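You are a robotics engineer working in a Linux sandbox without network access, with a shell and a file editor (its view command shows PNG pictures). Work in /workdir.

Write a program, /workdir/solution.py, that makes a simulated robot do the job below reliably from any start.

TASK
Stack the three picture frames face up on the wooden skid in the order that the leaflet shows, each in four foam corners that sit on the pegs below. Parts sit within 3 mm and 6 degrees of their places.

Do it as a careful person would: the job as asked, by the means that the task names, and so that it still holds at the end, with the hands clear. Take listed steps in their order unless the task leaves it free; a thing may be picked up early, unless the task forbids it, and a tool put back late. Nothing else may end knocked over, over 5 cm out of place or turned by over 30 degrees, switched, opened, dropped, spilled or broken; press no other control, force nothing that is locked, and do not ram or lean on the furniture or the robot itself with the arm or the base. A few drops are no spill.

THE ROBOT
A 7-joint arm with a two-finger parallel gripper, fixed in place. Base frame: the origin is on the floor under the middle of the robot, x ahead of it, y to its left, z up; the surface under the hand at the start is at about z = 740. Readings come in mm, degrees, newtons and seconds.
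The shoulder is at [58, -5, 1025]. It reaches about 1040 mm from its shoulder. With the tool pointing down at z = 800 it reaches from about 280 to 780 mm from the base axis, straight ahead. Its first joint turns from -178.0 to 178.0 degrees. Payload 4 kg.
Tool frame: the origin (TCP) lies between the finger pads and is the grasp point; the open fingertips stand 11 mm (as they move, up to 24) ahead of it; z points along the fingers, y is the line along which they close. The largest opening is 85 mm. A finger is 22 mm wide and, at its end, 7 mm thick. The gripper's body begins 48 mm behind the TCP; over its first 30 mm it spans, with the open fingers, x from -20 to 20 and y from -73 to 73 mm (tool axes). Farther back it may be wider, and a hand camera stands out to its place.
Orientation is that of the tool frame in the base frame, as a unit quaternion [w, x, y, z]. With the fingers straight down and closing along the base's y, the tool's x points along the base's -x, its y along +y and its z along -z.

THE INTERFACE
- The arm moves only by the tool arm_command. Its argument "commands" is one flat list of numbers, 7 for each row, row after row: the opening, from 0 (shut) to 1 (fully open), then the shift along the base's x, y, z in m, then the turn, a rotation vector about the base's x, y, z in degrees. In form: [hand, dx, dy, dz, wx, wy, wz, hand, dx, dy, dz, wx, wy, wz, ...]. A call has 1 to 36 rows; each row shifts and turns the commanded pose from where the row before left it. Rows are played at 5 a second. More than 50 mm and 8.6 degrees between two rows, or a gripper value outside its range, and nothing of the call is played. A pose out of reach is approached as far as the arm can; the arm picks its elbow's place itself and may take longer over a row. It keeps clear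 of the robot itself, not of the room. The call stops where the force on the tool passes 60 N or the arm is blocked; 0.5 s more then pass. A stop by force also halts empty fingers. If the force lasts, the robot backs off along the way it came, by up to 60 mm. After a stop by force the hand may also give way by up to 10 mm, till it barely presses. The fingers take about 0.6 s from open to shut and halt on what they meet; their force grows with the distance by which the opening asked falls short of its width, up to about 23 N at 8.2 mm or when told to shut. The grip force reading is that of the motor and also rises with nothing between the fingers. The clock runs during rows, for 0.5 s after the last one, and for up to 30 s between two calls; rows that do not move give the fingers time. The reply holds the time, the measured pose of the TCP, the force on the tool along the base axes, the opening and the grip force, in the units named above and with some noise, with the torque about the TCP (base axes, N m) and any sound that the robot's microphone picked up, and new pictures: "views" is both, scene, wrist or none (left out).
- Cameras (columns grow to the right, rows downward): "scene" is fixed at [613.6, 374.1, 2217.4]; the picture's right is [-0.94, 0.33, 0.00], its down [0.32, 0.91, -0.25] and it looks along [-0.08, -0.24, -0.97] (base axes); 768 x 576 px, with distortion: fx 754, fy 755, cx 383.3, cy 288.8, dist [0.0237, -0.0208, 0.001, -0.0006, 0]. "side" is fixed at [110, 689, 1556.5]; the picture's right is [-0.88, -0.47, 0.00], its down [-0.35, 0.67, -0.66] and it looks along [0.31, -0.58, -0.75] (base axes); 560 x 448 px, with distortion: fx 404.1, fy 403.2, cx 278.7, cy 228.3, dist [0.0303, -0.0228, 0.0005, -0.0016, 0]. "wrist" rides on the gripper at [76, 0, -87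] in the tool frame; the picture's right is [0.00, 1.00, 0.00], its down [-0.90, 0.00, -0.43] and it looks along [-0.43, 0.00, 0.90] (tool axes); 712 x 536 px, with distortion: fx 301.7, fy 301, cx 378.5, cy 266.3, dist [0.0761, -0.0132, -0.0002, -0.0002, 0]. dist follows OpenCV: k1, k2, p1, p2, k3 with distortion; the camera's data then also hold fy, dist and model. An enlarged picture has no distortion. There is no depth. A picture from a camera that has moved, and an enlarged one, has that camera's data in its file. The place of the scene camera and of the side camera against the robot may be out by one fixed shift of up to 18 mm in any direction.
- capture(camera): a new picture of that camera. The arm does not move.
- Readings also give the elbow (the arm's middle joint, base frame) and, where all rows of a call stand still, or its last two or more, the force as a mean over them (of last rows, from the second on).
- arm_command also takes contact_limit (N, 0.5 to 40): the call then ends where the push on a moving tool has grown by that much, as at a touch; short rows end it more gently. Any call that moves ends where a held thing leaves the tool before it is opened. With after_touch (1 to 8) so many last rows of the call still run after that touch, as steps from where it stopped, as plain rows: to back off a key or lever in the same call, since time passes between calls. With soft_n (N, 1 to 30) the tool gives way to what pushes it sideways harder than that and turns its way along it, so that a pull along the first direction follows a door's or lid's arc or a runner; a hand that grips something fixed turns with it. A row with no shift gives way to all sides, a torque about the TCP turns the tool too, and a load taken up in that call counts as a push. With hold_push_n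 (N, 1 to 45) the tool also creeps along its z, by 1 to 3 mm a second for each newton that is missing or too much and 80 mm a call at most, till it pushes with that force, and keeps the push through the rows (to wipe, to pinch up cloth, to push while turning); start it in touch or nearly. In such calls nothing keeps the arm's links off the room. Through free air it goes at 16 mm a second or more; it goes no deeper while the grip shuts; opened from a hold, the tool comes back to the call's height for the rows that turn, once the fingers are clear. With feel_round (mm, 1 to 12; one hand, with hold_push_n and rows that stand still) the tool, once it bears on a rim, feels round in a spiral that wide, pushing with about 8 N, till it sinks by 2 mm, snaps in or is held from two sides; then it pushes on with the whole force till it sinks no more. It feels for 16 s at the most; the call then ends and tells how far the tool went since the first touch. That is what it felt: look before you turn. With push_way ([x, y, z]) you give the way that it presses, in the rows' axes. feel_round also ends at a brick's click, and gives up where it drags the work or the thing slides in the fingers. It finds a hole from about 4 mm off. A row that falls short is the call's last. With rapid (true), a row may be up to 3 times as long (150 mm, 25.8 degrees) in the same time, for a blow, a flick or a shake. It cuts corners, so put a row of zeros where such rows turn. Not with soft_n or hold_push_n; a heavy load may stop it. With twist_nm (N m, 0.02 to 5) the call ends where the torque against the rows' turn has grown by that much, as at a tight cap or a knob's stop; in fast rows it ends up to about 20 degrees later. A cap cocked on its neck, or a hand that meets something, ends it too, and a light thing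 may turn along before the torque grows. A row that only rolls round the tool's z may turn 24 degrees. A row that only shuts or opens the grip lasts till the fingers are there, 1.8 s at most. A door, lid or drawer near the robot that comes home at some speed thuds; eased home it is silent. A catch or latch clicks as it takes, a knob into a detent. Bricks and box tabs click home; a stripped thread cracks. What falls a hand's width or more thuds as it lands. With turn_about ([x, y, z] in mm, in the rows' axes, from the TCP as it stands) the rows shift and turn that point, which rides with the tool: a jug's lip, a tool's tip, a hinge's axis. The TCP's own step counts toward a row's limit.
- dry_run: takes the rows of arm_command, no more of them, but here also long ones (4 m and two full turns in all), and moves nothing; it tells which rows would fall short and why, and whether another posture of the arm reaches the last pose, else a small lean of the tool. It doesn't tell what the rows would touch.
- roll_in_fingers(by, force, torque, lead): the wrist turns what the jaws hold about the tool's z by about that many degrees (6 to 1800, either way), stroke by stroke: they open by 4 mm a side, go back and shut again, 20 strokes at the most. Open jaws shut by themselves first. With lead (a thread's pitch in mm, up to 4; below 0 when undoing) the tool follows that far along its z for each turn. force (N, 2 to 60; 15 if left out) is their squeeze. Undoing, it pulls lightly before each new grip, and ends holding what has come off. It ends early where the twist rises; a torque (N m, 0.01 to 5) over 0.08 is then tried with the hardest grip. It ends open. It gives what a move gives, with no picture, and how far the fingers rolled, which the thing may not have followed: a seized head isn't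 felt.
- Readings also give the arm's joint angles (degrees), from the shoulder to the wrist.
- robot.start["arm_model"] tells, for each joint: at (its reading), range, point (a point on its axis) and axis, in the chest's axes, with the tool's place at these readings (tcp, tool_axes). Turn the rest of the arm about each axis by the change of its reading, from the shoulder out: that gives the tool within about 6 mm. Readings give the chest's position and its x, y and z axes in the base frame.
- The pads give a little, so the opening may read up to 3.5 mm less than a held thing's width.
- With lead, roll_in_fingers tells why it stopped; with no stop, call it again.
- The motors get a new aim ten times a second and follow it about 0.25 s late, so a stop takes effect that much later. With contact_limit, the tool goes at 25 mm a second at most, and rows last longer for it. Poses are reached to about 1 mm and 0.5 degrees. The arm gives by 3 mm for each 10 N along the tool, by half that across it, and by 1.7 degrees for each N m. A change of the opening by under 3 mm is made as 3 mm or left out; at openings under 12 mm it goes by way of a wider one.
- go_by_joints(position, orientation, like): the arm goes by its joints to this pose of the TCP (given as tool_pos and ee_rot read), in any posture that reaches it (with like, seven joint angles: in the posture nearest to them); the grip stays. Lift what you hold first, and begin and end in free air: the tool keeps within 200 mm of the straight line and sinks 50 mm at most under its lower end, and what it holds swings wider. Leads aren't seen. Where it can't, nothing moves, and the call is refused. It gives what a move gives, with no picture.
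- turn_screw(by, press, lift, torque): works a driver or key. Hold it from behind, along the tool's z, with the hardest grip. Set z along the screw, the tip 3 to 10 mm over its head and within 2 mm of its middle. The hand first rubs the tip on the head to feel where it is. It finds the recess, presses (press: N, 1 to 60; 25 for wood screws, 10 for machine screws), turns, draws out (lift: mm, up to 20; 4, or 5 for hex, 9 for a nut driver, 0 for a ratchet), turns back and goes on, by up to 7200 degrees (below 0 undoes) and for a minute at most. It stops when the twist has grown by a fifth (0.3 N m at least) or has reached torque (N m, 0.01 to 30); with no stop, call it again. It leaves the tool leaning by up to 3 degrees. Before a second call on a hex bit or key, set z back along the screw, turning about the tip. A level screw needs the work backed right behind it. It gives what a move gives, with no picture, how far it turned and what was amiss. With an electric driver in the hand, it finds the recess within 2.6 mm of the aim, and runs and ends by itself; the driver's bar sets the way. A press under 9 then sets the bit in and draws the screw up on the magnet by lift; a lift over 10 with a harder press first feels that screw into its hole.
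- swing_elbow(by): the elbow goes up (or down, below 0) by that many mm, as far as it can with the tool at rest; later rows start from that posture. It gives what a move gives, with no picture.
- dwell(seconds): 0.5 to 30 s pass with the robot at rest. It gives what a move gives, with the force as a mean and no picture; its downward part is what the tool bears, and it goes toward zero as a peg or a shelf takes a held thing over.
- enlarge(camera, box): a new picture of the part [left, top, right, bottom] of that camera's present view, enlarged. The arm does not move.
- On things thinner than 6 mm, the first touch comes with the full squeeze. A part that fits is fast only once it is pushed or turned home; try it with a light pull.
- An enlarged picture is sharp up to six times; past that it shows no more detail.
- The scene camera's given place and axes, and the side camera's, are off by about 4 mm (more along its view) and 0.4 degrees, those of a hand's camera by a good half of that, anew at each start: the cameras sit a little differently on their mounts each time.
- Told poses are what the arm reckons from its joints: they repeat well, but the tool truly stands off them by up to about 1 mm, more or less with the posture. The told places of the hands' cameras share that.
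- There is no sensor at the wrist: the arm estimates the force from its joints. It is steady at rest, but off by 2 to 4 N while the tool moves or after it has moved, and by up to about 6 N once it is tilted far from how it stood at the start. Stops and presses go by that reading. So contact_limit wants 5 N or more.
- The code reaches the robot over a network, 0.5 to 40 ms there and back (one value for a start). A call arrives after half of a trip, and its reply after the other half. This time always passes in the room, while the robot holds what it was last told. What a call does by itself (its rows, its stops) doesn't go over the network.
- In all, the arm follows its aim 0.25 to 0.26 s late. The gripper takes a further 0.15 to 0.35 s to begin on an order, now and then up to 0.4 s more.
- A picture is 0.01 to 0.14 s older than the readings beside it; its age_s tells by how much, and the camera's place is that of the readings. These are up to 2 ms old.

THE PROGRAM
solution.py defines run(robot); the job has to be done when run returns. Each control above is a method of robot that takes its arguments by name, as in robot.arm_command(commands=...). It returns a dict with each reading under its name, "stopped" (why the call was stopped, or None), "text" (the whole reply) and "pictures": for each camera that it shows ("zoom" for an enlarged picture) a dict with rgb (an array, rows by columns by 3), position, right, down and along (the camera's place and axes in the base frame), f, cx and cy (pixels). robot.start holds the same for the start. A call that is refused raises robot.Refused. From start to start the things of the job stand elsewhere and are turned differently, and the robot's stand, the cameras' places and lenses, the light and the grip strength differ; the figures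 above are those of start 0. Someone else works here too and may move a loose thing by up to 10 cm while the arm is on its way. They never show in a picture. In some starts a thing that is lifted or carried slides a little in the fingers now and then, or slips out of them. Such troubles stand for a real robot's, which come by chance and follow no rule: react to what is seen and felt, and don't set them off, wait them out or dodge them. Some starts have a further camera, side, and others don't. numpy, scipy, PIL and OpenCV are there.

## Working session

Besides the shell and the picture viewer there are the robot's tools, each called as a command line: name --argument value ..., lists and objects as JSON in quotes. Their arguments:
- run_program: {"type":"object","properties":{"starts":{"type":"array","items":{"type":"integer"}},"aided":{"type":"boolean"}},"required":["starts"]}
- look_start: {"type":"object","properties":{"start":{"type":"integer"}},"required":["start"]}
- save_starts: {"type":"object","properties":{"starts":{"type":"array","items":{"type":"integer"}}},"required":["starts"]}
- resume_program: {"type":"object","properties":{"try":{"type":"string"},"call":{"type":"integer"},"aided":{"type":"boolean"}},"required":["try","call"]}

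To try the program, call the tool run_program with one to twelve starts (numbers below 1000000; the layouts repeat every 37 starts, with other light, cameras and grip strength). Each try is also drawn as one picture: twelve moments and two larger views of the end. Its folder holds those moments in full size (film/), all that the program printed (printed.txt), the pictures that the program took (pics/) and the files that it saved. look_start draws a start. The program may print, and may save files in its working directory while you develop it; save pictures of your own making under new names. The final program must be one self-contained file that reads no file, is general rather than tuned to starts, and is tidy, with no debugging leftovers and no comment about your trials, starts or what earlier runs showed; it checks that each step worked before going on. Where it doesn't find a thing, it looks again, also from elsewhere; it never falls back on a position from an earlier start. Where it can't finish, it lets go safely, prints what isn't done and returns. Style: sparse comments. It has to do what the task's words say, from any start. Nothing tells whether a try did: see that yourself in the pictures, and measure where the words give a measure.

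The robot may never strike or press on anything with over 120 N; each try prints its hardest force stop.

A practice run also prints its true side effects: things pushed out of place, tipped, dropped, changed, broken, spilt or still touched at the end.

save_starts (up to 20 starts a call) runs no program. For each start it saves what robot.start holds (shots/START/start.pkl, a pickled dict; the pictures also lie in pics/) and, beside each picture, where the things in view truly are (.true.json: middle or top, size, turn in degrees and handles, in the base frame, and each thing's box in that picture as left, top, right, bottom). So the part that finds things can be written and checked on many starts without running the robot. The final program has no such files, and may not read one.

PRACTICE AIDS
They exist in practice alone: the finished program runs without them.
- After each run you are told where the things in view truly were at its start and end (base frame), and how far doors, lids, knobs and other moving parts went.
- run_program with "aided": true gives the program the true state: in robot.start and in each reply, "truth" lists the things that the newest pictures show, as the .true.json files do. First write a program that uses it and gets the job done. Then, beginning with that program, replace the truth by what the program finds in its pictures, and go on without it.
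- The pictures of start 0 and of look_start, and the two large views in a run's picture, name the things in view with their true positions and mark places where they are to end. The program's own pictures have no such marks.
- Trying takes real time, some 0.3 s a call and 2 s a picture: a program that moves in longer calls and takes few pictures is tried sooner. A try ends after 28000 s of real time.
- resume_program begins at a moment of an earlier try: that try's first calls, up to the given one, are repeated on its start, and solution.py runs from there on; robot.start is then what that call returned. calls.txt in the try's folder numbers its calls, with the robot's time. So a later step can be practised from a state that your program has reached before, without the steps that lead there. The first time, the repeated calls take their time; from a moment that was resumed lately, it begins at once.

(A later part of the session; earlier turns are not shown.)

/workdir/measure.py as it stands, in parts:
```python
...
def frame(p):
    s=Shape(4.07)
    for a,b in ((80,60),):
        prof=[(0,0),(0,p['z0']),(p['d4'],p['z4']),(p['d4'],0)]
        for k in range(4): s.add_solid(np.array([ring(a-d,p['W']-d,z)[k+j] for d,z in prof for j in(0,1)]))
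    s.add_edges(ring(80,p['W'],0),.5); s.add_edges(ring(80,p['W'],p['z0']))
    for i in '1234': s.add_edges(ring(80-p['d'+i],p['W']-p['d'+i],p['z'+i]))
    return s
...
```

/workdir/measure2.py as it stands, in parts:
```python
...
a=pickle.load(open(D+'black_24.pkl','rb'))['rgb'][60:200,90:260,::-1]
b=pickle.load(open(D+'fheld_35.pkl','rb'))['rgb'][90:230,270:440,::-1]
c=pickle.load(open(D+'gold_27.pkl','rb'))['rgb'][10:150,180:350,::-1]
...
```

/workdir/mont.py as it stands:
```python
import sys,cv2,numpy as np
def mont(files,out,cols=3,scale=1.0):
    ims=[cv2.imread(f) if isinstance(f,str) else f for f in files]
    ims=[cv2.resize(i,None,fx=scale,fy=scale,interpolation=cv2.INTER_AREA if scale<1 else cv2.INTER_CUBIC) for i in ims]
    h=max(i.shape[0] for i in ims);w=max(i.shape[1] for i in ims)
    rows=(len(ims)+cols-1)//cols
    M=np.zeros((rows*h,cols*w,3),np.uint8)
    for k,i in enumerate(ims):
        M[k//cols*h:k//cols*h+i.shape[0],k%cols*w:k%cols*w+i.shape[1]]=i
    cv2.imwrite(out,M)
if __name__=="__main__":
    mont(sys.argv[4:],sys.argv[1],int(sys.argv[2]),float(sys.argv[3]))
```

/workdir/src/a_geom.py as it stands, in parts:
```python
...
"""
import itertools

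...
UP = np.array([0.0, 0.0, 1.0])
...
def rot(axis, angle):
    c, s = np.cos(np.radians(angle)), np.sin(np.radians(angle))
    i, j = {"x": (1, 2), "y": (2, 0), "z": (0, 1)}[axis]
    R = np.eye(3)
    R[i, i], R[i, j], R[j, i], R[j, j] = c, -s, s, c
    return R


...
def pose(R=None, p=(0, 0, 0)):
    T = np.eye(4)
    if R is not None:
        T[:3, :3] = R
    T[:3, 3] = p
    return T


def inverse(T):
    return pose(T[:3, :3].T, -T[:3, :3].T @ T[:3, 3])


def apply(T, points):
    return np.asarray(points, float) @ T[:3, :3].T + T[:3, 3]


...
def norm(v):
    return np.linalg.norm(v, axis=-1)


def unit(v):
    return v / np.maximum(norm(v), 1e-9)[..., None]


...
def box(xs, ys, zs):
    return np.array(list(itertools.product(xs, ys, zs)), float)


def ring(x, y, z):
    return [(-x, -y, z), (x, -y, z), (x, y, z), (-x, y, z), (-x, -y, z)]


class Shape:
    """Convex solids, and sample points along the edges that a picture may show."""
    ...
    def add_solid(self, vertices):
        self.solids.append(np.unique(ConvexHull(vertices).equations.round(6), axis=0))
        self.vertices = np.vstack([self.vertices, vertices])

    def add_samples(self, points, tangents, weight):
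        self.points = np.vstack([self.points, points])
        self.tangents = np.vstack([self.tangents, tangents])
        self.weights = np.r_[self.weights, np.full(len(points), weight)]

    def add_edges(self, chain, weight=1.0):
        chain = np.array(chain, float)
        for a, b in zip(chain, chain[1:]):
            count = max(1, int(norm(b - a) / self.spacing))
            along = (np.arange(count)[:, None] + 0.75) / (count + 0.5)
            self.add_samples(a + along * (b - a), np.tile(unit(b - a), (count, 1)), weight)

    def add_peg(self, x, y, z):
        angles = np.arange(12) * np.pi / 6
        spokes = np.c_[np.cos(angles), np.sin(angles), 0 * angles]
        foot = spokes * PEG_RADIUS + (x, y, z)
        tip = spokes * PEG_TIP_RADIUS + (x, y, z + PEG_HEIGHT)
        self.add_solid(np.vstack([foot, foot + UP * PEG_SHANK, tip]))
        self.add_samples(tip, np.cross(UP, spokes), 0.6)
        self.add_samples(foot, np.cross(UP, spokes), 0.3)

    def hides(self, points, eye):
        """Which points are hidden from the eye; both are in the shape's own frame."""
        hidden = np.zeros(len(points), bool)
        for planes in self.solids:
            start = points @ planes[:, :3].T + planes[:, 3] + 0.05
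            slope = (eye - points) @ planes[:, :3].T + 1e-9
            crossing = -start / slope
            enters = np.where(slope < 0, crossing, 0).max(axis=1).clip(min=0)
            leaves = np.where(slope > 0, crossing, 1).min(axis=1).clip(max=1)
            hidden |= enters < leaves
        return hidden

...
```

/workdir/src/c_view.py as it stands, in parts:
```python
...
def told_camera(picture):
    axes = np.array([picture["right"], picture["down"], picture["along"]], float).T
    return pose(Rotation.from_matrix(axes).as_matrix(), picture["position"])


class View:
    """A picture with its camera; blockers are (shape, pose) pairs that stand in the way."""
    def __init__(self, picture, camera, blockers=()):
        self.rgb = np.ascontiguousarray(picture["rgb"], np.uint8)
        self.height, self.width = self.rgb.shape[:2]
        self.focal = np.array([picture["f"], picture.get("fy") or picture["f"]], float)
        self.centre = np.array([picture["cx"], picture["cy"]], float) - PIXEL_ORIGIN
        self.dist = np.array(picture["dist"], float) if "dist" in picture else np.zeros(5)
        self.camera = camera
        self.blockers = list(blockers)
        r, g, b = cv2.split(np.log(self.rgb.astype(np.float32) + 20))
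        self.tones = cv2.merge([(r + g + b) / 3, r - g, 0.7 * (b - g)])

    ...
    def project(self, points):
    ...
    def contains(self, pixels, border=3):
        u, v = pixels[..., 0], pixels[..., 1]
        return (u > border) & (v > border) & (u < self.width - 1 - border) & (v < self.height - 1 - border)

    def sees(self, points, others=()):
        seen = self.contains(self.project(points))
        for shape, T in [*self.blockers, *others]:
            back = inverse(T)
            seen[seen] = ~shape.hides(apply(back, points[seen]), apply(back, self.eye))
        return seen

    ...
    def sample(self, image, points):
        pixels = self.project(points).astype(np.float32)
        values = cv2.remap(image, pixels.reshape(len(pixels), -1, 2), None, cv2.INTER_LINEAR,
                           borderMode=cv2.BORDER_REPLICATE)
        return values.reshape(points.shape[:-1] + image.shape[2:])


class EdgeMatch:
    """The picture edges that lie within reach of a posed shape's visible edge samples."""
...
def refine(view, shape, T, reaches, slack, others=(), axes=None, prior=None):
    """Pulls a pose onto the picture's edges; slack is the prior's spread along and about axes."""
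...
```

View /workdir/v/a.png

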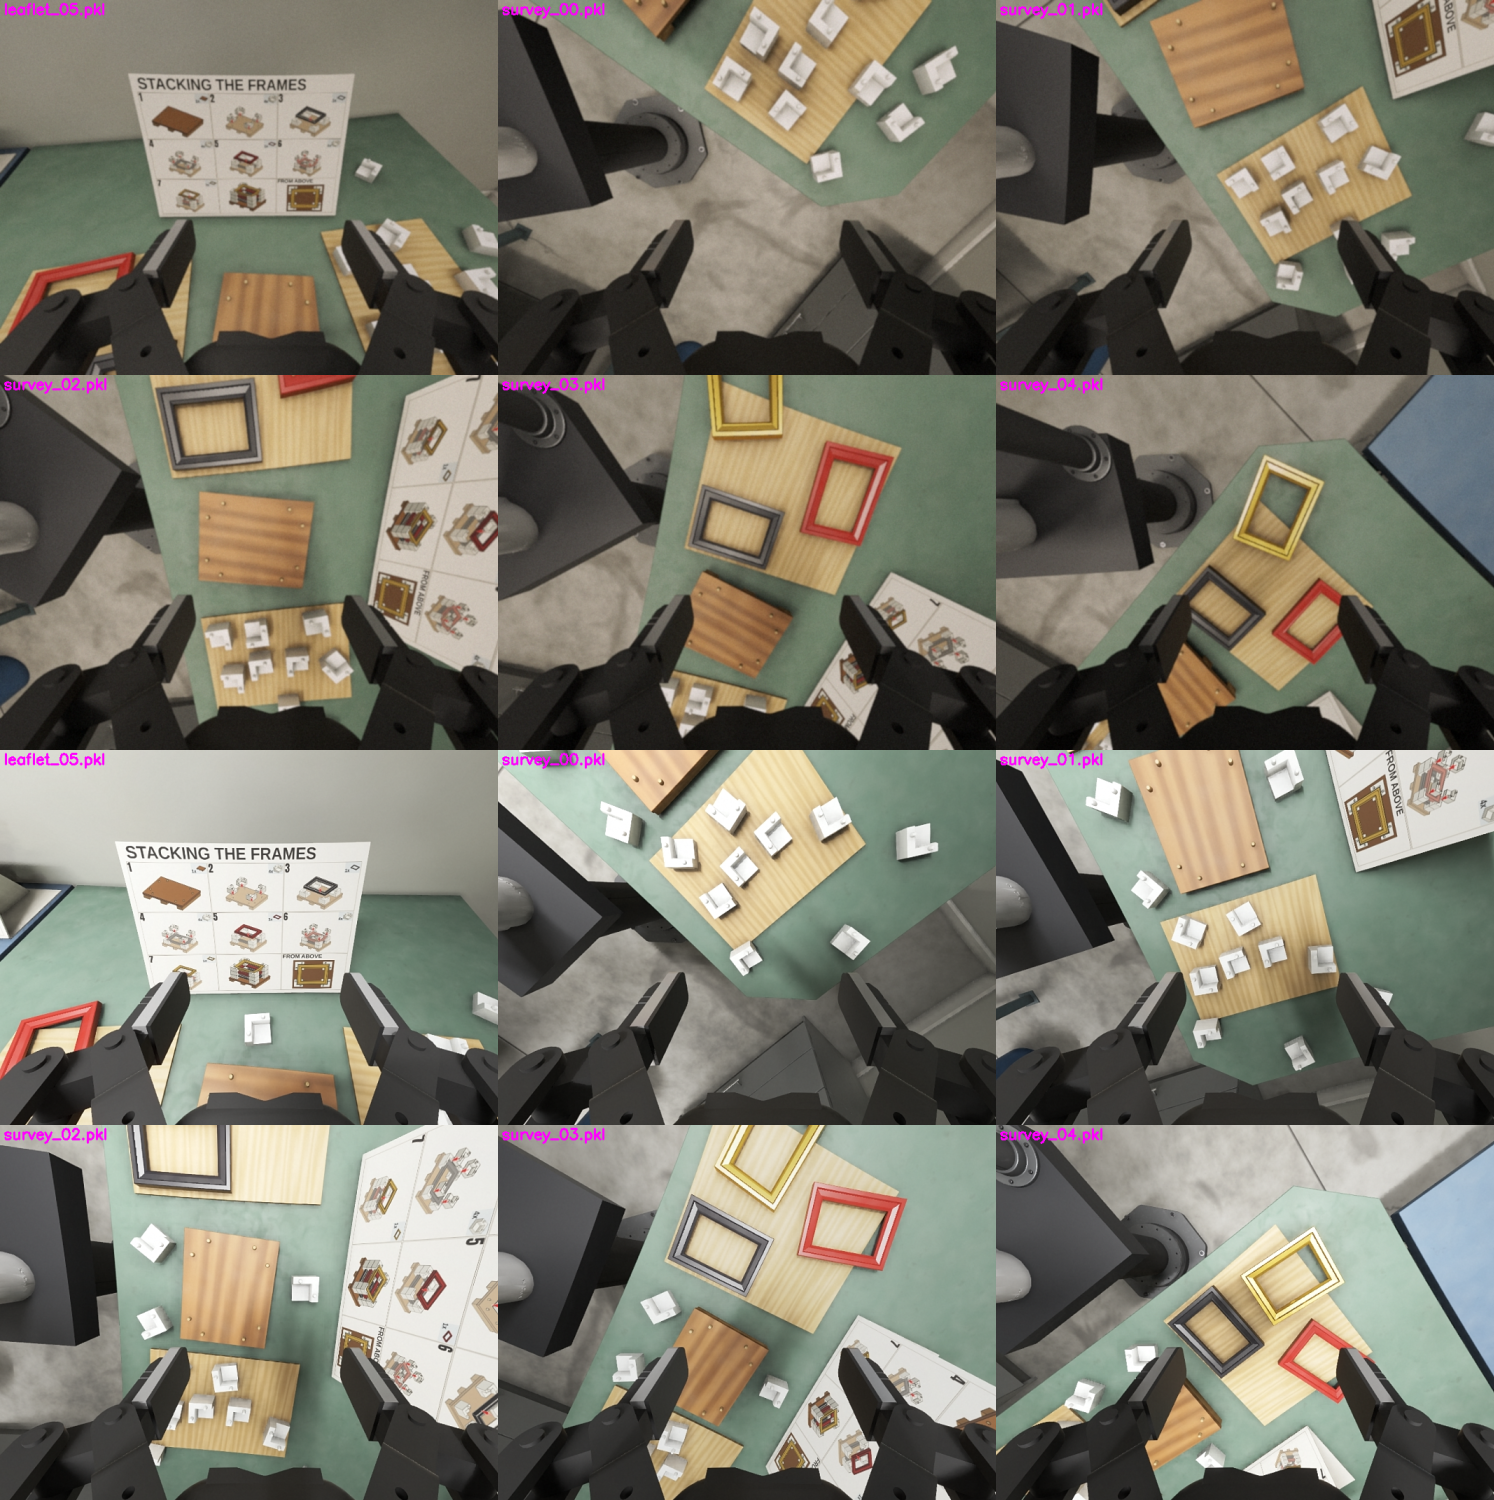

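```bash
cd /workdir; cat > col.py <<'E'
from measure import *
import json
np.set_printoptions(suppress=True,precision=2,linewidth=200)
def truth(s):
    T={}
    for f in glob.glob(f'shots/{s}/pics/*.true.json'):
        for t in json.load(open(f))['things']: T[(t['name'],tuple(t['centre']))]=t
    return list(T.values())
if __name__=='__main__':
  ims=[]
  for s in range(12):
    out={}
    for f in sorted(glob.glob(f'data/{s}/survey*')):
        p=pickle.load(open(f,'rb')); v=View(p,told_camera(p))
        L=np.log(cv2.blur(v.rgb,(3,3)).astype(np.float32)+5); C=cv2.merge([L.mean(2),L[...,0]-L[...,1],L[...,2]-L[...,1]])
        for t in truth(s):
            T=pose(rot('z',t['yaw']),t['centre']); n=t['name'].split()[0]
            P=apply(T,{'foam':[(-17,-17,12),(-17,0,12),(0,-17,12)],'wooden':[(0,0,10),(30,20,10),(-40,-33,10)]}.get(n,[(76,0,8),(-76,0,8),(0,56,8),(0,-56,8),(67,0,5),(0,47,5)]))
            uv=v.project(P); ok=v.contains(uv)&(uv[:,1]<300)
            out.setdefault(n,[]).extend(v.sample(C,P)[ok])
            if n=='black':
                P=apply(T,[(0,0,-8),(10,10,-8)]);uv=v.project(P); ok=v.contains(uv)&(uv[:,1]<300); out.setdefault('board',[]).extend(v.sample(C,P)[ok])
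        c=C[:300].reshape(-1,3); out.setdefault('table',[]).extend(c[(c[:,1]<-.12)&(c[:,2]<0)&(c[:,0]>4)][::50])
        if f.endswith('01.pkl'):
            ims.append(np.dstack([(C[...,2]*400+128).clip(0,255),np.full(C.shape[:2],128),(C[...,1]*400+128).clip(0,255)]).astype(np.uint8))
    print(s,' | '.join(f"{k[:5]} {np.median(out[k],0)}±{np.std(out[k],0)[1:]}" for k in('foam','table','board')))
    print('    ',' | '.join(f"{k[:5]} {np.median(out[k],0)}" for k in('wooden','black','red','gold')))
  mont(ims,'v/a.png',4,.55)
E
python3 col.py
```

```text
0 foam [ 5.55 -0.   -0.  ]±[0. 0.] | table [ 4.95 -0.15 -0.11]±[0.02 0.02] | board [ 5.36  0.05 -0.14]±[0.04 0.07]
     woode [ 5.26  0.15 -0.24] | black [4.89 0.01 0.01] | red [ 4.89  0.7  -0.09] | gold [ 5.5   0.01 -0.09]
1 foam [ 5.43  0.04 -0.03]±[0. 0.] | table [ 4.77 -0.13 -0.14]±[0.01 0.01] | board [ 5.14  0.17 -0.31]±[0.01 0.03]
     woode [ 4.89  0.3  -0.35] | black [ 4.64  0.05 -0.02] | red [ 4.66  0.9  -0.12] | gold [ 5.28  0.11 -0.47]
2 foam [ 5.5  -0.01 -0.01]±[0. 0.] | table [ 5.03 -0.15 -0.08]±[0.03 0.02] | board [ 5.37  0.05 -0.17]±[0.02 0.04]
     woode [ 5.21  0.15 -0.23] | black [ 4.78 -0.01  0.02] | red [ 4.84  0.59 -0.07] | gold [ 5.43  0.03 -0.19]
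3 foam [ 5.38  0.03 -0.02]±[0. 0.] | table [ 4.69 -0.14 -0.19]±[0.01 0.01] | board [ 5.18  0.13 -0.29]±[0.01 0.01]
     woode [ 4.93  0.26 -0.38] | black [ 4.76  0.06 -0.06] | red [ 4.59  0.81 -0.15] | gold [ 5.04  0.12 -0.48]
4 foam [ 5.38  0.   -0.01]±[0. 0.] | table [ 4.66 -0.14 -0.13]±[0.01 0.01] | board [ 5.11  0.11 -0.27]±[0.01 0.02]
     woode [ 4.85  0.27 -0.34] | black [ 4.75  0.03 -0.01] | red [ 4.45  0.9  -0.09] | gold [ 5.09  0.1  -0.57]
5 foam [ 5.46  0.   -0.02]±[0. 0.] | table [ 4.84 -0.15 -0.12]±[0.02 0.02] | board [ 5.25  0.08 -0.23]±[0.01 0.02]
     woode [ 5.09  0.21 -0.28] | black [ 4.84  0.02 -0.01] | red [ 4.66  0.81 -0.13] | gold [ 5.33  0.05 -0.29]
6 foam [5.51 0.01 0.03]±[0.   0.01] | table [ 5.06 -0.16 -0.03]±[0.03 0.02] | board [ 5.39  0.07 -0.12]±[0.   0.01]
     woode [ 5.21  0.18 -0.19] | black [ 5.13 -0.01  0.06] | red [ 4.9   0.73 -0.03] | gold [ 5.37  0.06 -0.33]
7 foam [ 5.48 -0.02 -0.  ]±[0. 0.] | table [ 4.9  -0.2  -0.08]±[0.03 0.02] | board [ 5.23  0.07 -0.23]±[0.01 0.01]
     woode [ 5.03  0.18 -0.29] | black [ 4.93 -0.03  0.01] | red [ 4.64  0.83 -0.07] | gold [ 5.24  0.04 -0.47]
8 foam [ 5.52 -0.02  0.  ]±[0.01 0.01] | table [ 4.94 -0.18 -0.07]±[0.02 0.02] | board [ 5.28  0.1  -0.23]±[0.01 0.02]
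     woode [ 5.01  0.25 -0.3 ] | black [ 4.7  -0.    0.05] | red [ 4.62  0.95 -0.08] | gold [ 4.91  0.11 -0.46]
9 foam [ 5.45  0.02 -0.02]±[0. 0.] | table [ 4.8  -0.14 -0.14]±[0.01 0.01] | board [ 5.22  0.1  -0.24]±[0. 0.]
     woode [ 5.03  0.25 -0.32] | black [ 4.64  0.05 -0.02] | red [ 4.6   0.82 -0.12] | gold [ 4.98  0.14 -0.42]
10 foam [ 5.56  0.   -0.  ]±[0.01 0.  ] | table [ 4.99 -0.15 -0.08]±[0.02 0.01] | board [ 5.3   0.11 -0.2 ]±[0.01 0.01]
     woode [ 5.15  0.23 -0.26] | black [4.7  0.04 0.03] | red [ 4.79  0.89 -0.08] | gold [ 5.18  0.11 -0.32]
11 foam [ 5.48  0.04 -0.04]±[0.01 0.01] | table [ 4.74 -0.13 -0.16]±[0.01 0.01] | board [ 5.16  0.16 -0.32]±[0.01 0.01]
     woode [ 4.94  0.3  -0.36] | black [ 4.49  0.06 -0.03] | red [ 4.48  0.9  -0.17] | gold [ 4.81  0.16 -0.71]
```

View /workdir/v/a.png

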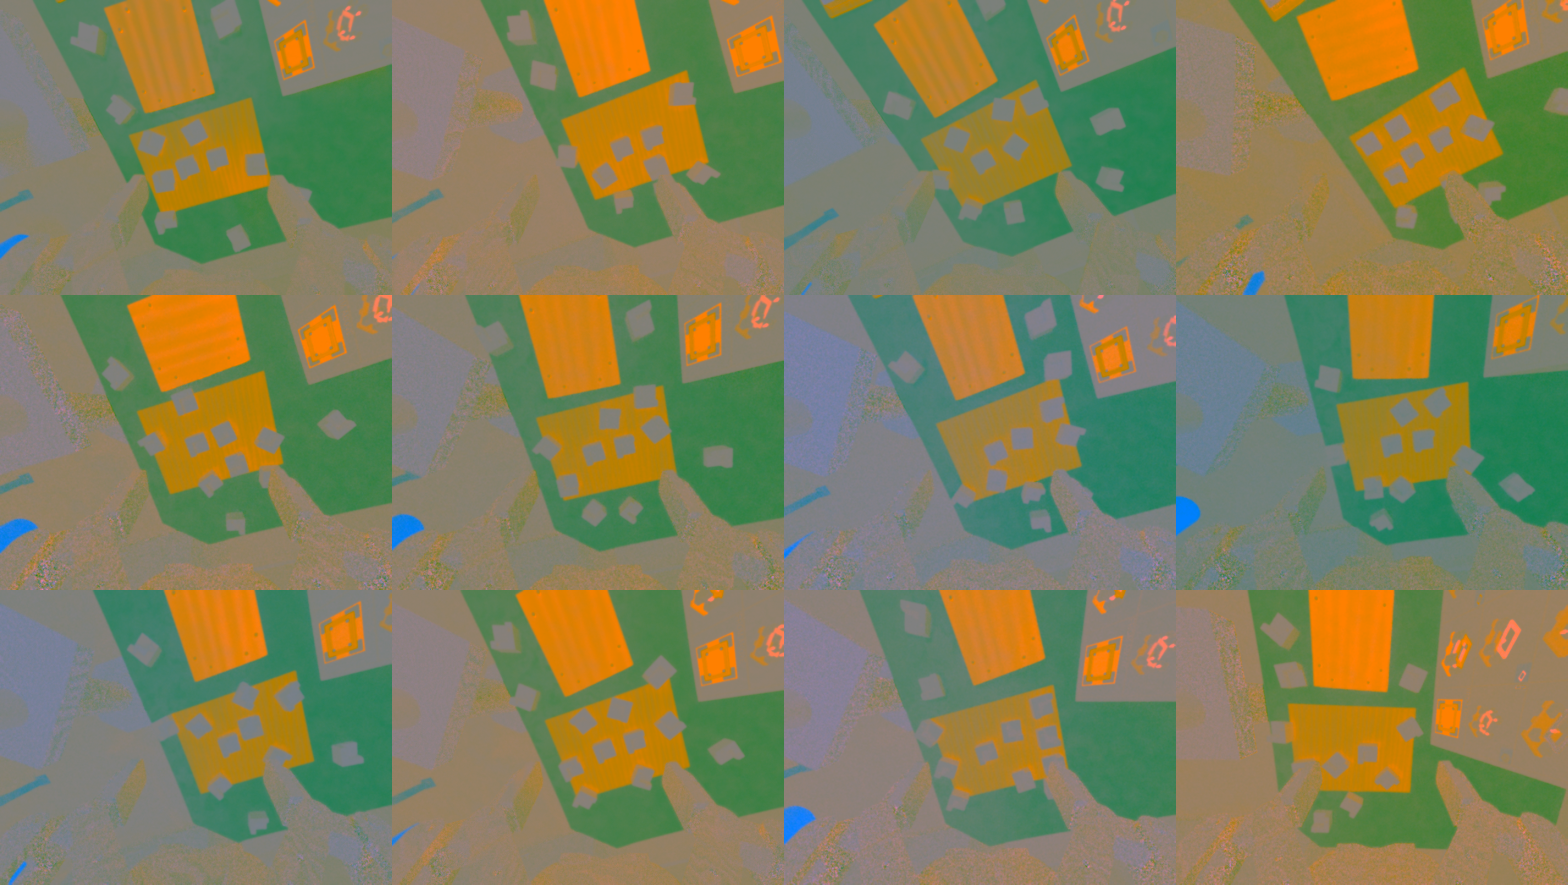

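```bash
cd /workdir; cat > src/b_parts.py <<'E'
# ---------------------------------------------------------------- the parts

PEG_RADIUS, PEG_TIP_RADIUS, PEG_SHANK, PEG_HEIGHT = 3.9, 2.6, 3.0, 7.1
CORNER_WIDTH, CORNER_HEIGHT, CORNER_FLOOR = 48.0, 31.0, 14.0
CORNER_PEGS = [(-16.5, 11.0), (11.0, -16.5)]
BAR_WIDTH = 22.0
SKID_HEIGHT = 27.0
LEAFLET_LEAN = 60.0
COLOURS = ("black", "red", "gold")


def corner_shape():
    """Origin under the middle; the walls stand along -x and -y."""
    shape = Shape(2.5)
    h, top, floor = CORNER_WIDTH / 2, CORNER_HEIGHT, CORNER_FLOOR
    wall, rim, bevel = -9.2, -11.3, 25.7
    shape.add_solid(box((-h, h), (-h, h), (0, floor)))
    section = [(-h, 0), (wall, 0), (wall, bevel), (rim, top), (-h, top)]
    for order, peg in zip(([0, 1, 2], [1, 0, 2]), CORNER_PEGS):
        shape.add_solid(np.array([(x, y, z) for x, z in section for y in (-h, h)])[:, order])
        for weight, chain in (
                (1.0, [(-h, -h, top), (-h, h, top), (rim, h, top), (wall, h, bevel), (wall, h, floor), (h, h, floor)]),
                (1.0, [(-h, h, 0), (-h, h, top)]),
                (0.8, [(-h, -h, 0), (-h, h, 0), (h, h, 0)]),
                (0.3, [(rim, rim, top), (rim, h, top)]),
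                (0.2, [(wall, wall, floor), (wall, h, floor)])):
            shape.add_edges(np.array(chain)[:, order], weight)
        shape.add_peg(*peg, top)
        shape.add_circle((*peg, 0), 4.4, 0.8)
    shape.add_edges([(-h, -h, 0), (-h, -h, top)])
    shape.add_edges([(h, h, 0), (h, h, floor)])
    return shape


def frame_shape():
    """Origin under the middle, face up, the long bars along x."""
    shape = Shape(5.0)
    for section in ([(0, 0), (0, 15), (1, 16), (7, 16), (9, 14), (9, 0)],
                    [(8, 0), (8, 14), (BAR_WIDTH, 10.5), (BAR_WIDTH, 0)]):
        for k in range(4):
            shape.add_solid(np.array([ring(80 - d, 60 - d, z)[k + j] for d, z in section for j in (0, 1)]))
    for inset, z, weight in ((0, 0, 0.6), (0, 15, 1.0), (1, 16, 0.3), (7, 16, 0.6), (9, 14, 0.6),
                             (17, 12, 0.4), (BAR_WIDTH, 11, 1.0), (BAR_WIDTH, 0, 0.3)):
        shape.add_edges(ring(80 - inset, 60 - inset, z), weight)
    return shape


def corner_slots(level):
    """The four corner poses of a level, in the skid's frame."""
    return [pose(rot("z", 90 * k), point) for k, point in enumerate(ring(71.8, 51.8, level * CORNER_HEIGHT)[:4])]


def frame_slot(level):
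    return pose(p=(0, 0, level * CORNER_HEIGHT + CORNER_FLOOR))


def skid_shape():
    """Origin in the middle of the deck."""
    shape = Shape(4.0)
    shape.add_solid(box((-105, 105), (-85, 85), (-SKID_HEIGHT, 0)))
    shape.add_edges(ring(105, 85, 0))
    for slot, peg in itertools.product(corner_slots(0), CORNER_PEGS):
        shape.add_peg(*apply(slot, (*peg, 0)))
    return shape


def on_sheet(right, up):
    """Leaflet frame: origin in the middle of its foot, x away from the reader, y to the reader's left."""
    right, up = np.broadcast_arrays(right, up)
    return np.stack([up, -right, 0 * up], axis=-1) @ rot("y", -LEAFLET_LEAN).T


def leaflet_shape():
    shape = Shape(10.0)
    sheet = on_sheet([-210, 210, 210, -210, -210], [0, 0, 297, 297, 0])
    shape.add_solid(np.vstack([sheet, box([300], (-210, 210), [0])]))
    shape.add_edges(sheet)
    return shape


CORNER, FRAME, SKID, LEAFLET = corner_shape(), frame_shape(), skid_shape(), leaflet_shape()


def finger_reach(opening):
    """How far the fingertips stand ahead of the TCP."""
    return float(np.interp(opening, [0, 14, 30, 48, 62, 85], [24.2, 24.2, 23.2, 21.3, 18.0, 10.6]))


@functools.lru_cache(maxsize=None)
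def hand_shape(opening):
    """The hand in the tool frame; its samples are points to test for clearance."""
    shape = Shape()
    gap, tip = opening / 2, finger_reach(opening)
    knuckle = 58 + 0.18 * opening
    sections = [(11, gap, gap + 7.5, tip), (11, gap, gap + 13, tip - 19), (14, gap, gap + 22, tip - 38),
                (20, gap * 0.7, knuckle, -52), (20, 0, knuckle, -85)]
    solids = [box((-20, 20), (-40, 40), (-85, -48)), box((-38, 38), (-43, 43), (-140, -78)),
              box((-65, -35), (-25, 25), (-135, -68)), box((30, 85), (-47, 47), (-180, -135)),
              box((-47, 47), (-47, 47), (-350, -135))]
    for side, pair in itertools.product((-1, 1), zip(sections, sections[1:])):
        solids.append(np.vstack([box((-x, x), (side * near, side * far), [z]) for x, near, far, z in pair]))
    for solid in solids:
        shape.add_solid(solid)
    camera = box((60, 105), (-18, 18), (-125, -80))
    for solid in [*solids, camera]:
        shape.add_samples(filled_box(solid), UP, 1.0)
    return shape


def filled_box(vertices):
    """A lattice over a solid that is given by its eight vertices in binary order."""
    count = 5 if np.ptp(vertices, axis=0).max() > 60 else 4
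    shares = np.linspace(0, 1, count)
    blend = np.c_[1 - shares, shares]
    lattice = np.einsum("ai,bj,ck,ijkd->abcd", blend, blend, blend, vertices.reshape(2, 2, 2, 3))
    outer = np.ones((count,) * 3, bool)
    outer[1:-1, 1:-1, 1:-1] = False
    return lattice[outer]


E
python3 - <<'E'
import re
s=open('/workdir/src/a_geom.py').read()
a=s.index('    def add_peg'); b=s.index('    def hides')
s=s[:a]+'''    def add_circle(self, centre, radius, weight):
        angles = np.arange(12) * np.pi / 6
        spokes = np.c_[np.cos(angles), np.sin(angles), 0 * angles]
        self.add_samples(spokes * radius + centre, np.cross(UP, spokes), weight)
        return spokes * radius + centre

    def add_peg(self, x, y, z):
        foot = self.add_circle((x, y, z), PEG_RADIUS, 0.3)
        tip = self.add_circle((x, y, z + PEG_HEIGHT), PEG_TIP_RADIUS, 0.6)
        self.add_solid(np.vstack([foot, foot + UP * PEG_SHANK, tip]))

    def add_shape(self, other, T):
        back = inverse(T)
        self.solids += [planes @ back for planes in other.solids]
        self.vertices = np.vstack([self.vertices, apply(T, other.vertices)])
        self.add_samples(apply(T, other.points), other.tangents @ T[:3, :3].T, other.weights)

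    @property
    def middle(self):
        return (self.vertices.min(axis=0) + self.vertices.max(axis=0)) / 2

    @property
    def radius(self):
        return norm(self.vertices - self.middle).max()

'''+s[b:]
s=s.replace('import itertools','import functools\nimport itertools')
s=s.replace('''        self.tangents = np.vstack([self.tangents, tangents])
        self.weights = np.r_[self.weights, np.full(len(points), weight)]''','''        self.tangents = np.vstack([self.tangents, np.broadcast_to(tangents, points.shape)])
        self.weights = np.r_[self.weights, np.broadcast_to(weight, len(points))]''')
s=s.replace("np.tile(unit(b - a), (count, 1))","unit(b - a)")
open('/workdir/src/a_geom.py','w').write(s)
s=open('/workdir/src/c_view.py').read().replace(' - PIXEL_ORIGIN','')
open('/workdir/src/c_view.py','w').write(s)
E
cat > dev.py <<'E'
import pickle,glob,sys,json,time
for f in sorted(glob.glob('/workdir/src/*.py')): exec(compile(open(f).read(),f,'exec'))
from mont import mont
np.set_printoptions(suppress=True,precision=2,linewidth=200)
def truth(s):
    T={}
    for f in glob.glob(f'/workdir/shots/{s}/pics/*.true.json'):
        for t in json.load(open(f))['things']: T[(t['name'],tuple(t['centre']))]=t
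    return list(T.values())
def load(f,op=85):
    p=pickle.load(open(f,'rb')); return View(p,told_camera(p),[(hand_shape(op),pose(p['R'],p['tool_pos']))])
def dots(im,view,P,col,sc=1,r=1.5):
    for (u,v) in view.project(P): cv2.circle(im,(int(((u+.5)*sc-.5)*16),int(((v+.5)*sc-.5)*16)),int(r*16),col,-1,cv2.LINE_AA,4)
def draw(view,shape,T,others=(),sc=1,im=None,r=1.2):
    if im is None: im=cv2.resize(view.rgb[:,:,::-1],None,fx=sc,fy=sc,interpolation=cv2.INTER_CUBIC)
    m=EdgeMatch(view,shape,T,1.5,others); P,_,_,tr=m.pair(T,.5)
    dots(im,view,P[tr>.3],(255,0,0),sc,r); dots(im,view,P[tr<=.3],(0,0,255),sc,r)
    return im
E
cat > t1.py <<'E'
from dev import *
v=load('data/0/leaflet_05.pkl')
f=refine(v,LEAFLET,pose(rot('z',3),[687.5,57,742]),(20,10,5,3),[20,20,5,1,3,3]); print(f.T,f.support)
r,u=np.meshgrid(np.arange(-220,220,.5),np.arange(305,-10,-.5))
ims=[v.sample(v.rgb,apply(f.T,on_sheet(r,u)))[:,:,::-1].copy()]
for x in range(-200,220,50): cv2.putText(ims[0],str(x),(int((x+220)*2),12),0,.4,(0,0,255)); cv2.line(ims[0],(int((x+220)*2),0),(int((x+220)*2),20),(0,0,255))
for y in range(0,300,50): cv2.putText(ims[0],str(y),(0,int((305-y)*2)),0,.4,(0,0,255));cv2.line(ims[0],(0,int((305-y)*2)),(30,int((305-y)*2)),(0,0,255))
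for n,op in(('held_07',47),('fheld_35',22),('skid_20',85)):
    v=load(f'runs/003_start0/{n}.pkl',op) if op<85 else load('data/3/survey_02.pkl')
    uv=np.dstack(np.meshgrid(np.arange(712),np.arange(536))).astype(float)
    K=np.array([[v.focal[0],0,v.centre[0]],[0,v.focal[1],v.centre[1]],[0,0,1]])
    x=cv2.undistortPoints(uv.reshape(-1,1,2),K,v.dist)[:,0]; P=apply(v.camera,np.c_[x,np.ones(len(x))]*300)
    m=v.sees(P).reshape(536,712); im=(255*(v.rgb[:,:,::-1]/255.)**.6).astype(np.uint8); im[~m,2]=150; ims.append(im)
for n in('hand_14','hand_15'):
    v=load(f'runs/003_start0/{n}.pkl',14); im=v.rgb[:,:,::-1].copy(); dots(im,v,apply(v.blockers[0][1],hand_shape(14).points),(0,0,255)); ims.append(im)
mont(ims,'v/a.png',2,.9)
print(len(hand_shape(14).points))
E
python3 t1.py
```

```text
[[  1.    -0.05  -0.02 693.81]
 [  0.05   1.     0.    58.78]
 [  0.02  -0.     1.   740.89]
 [  0.     0.     0.     1.  ]] 0.6148543177562402
1078
```

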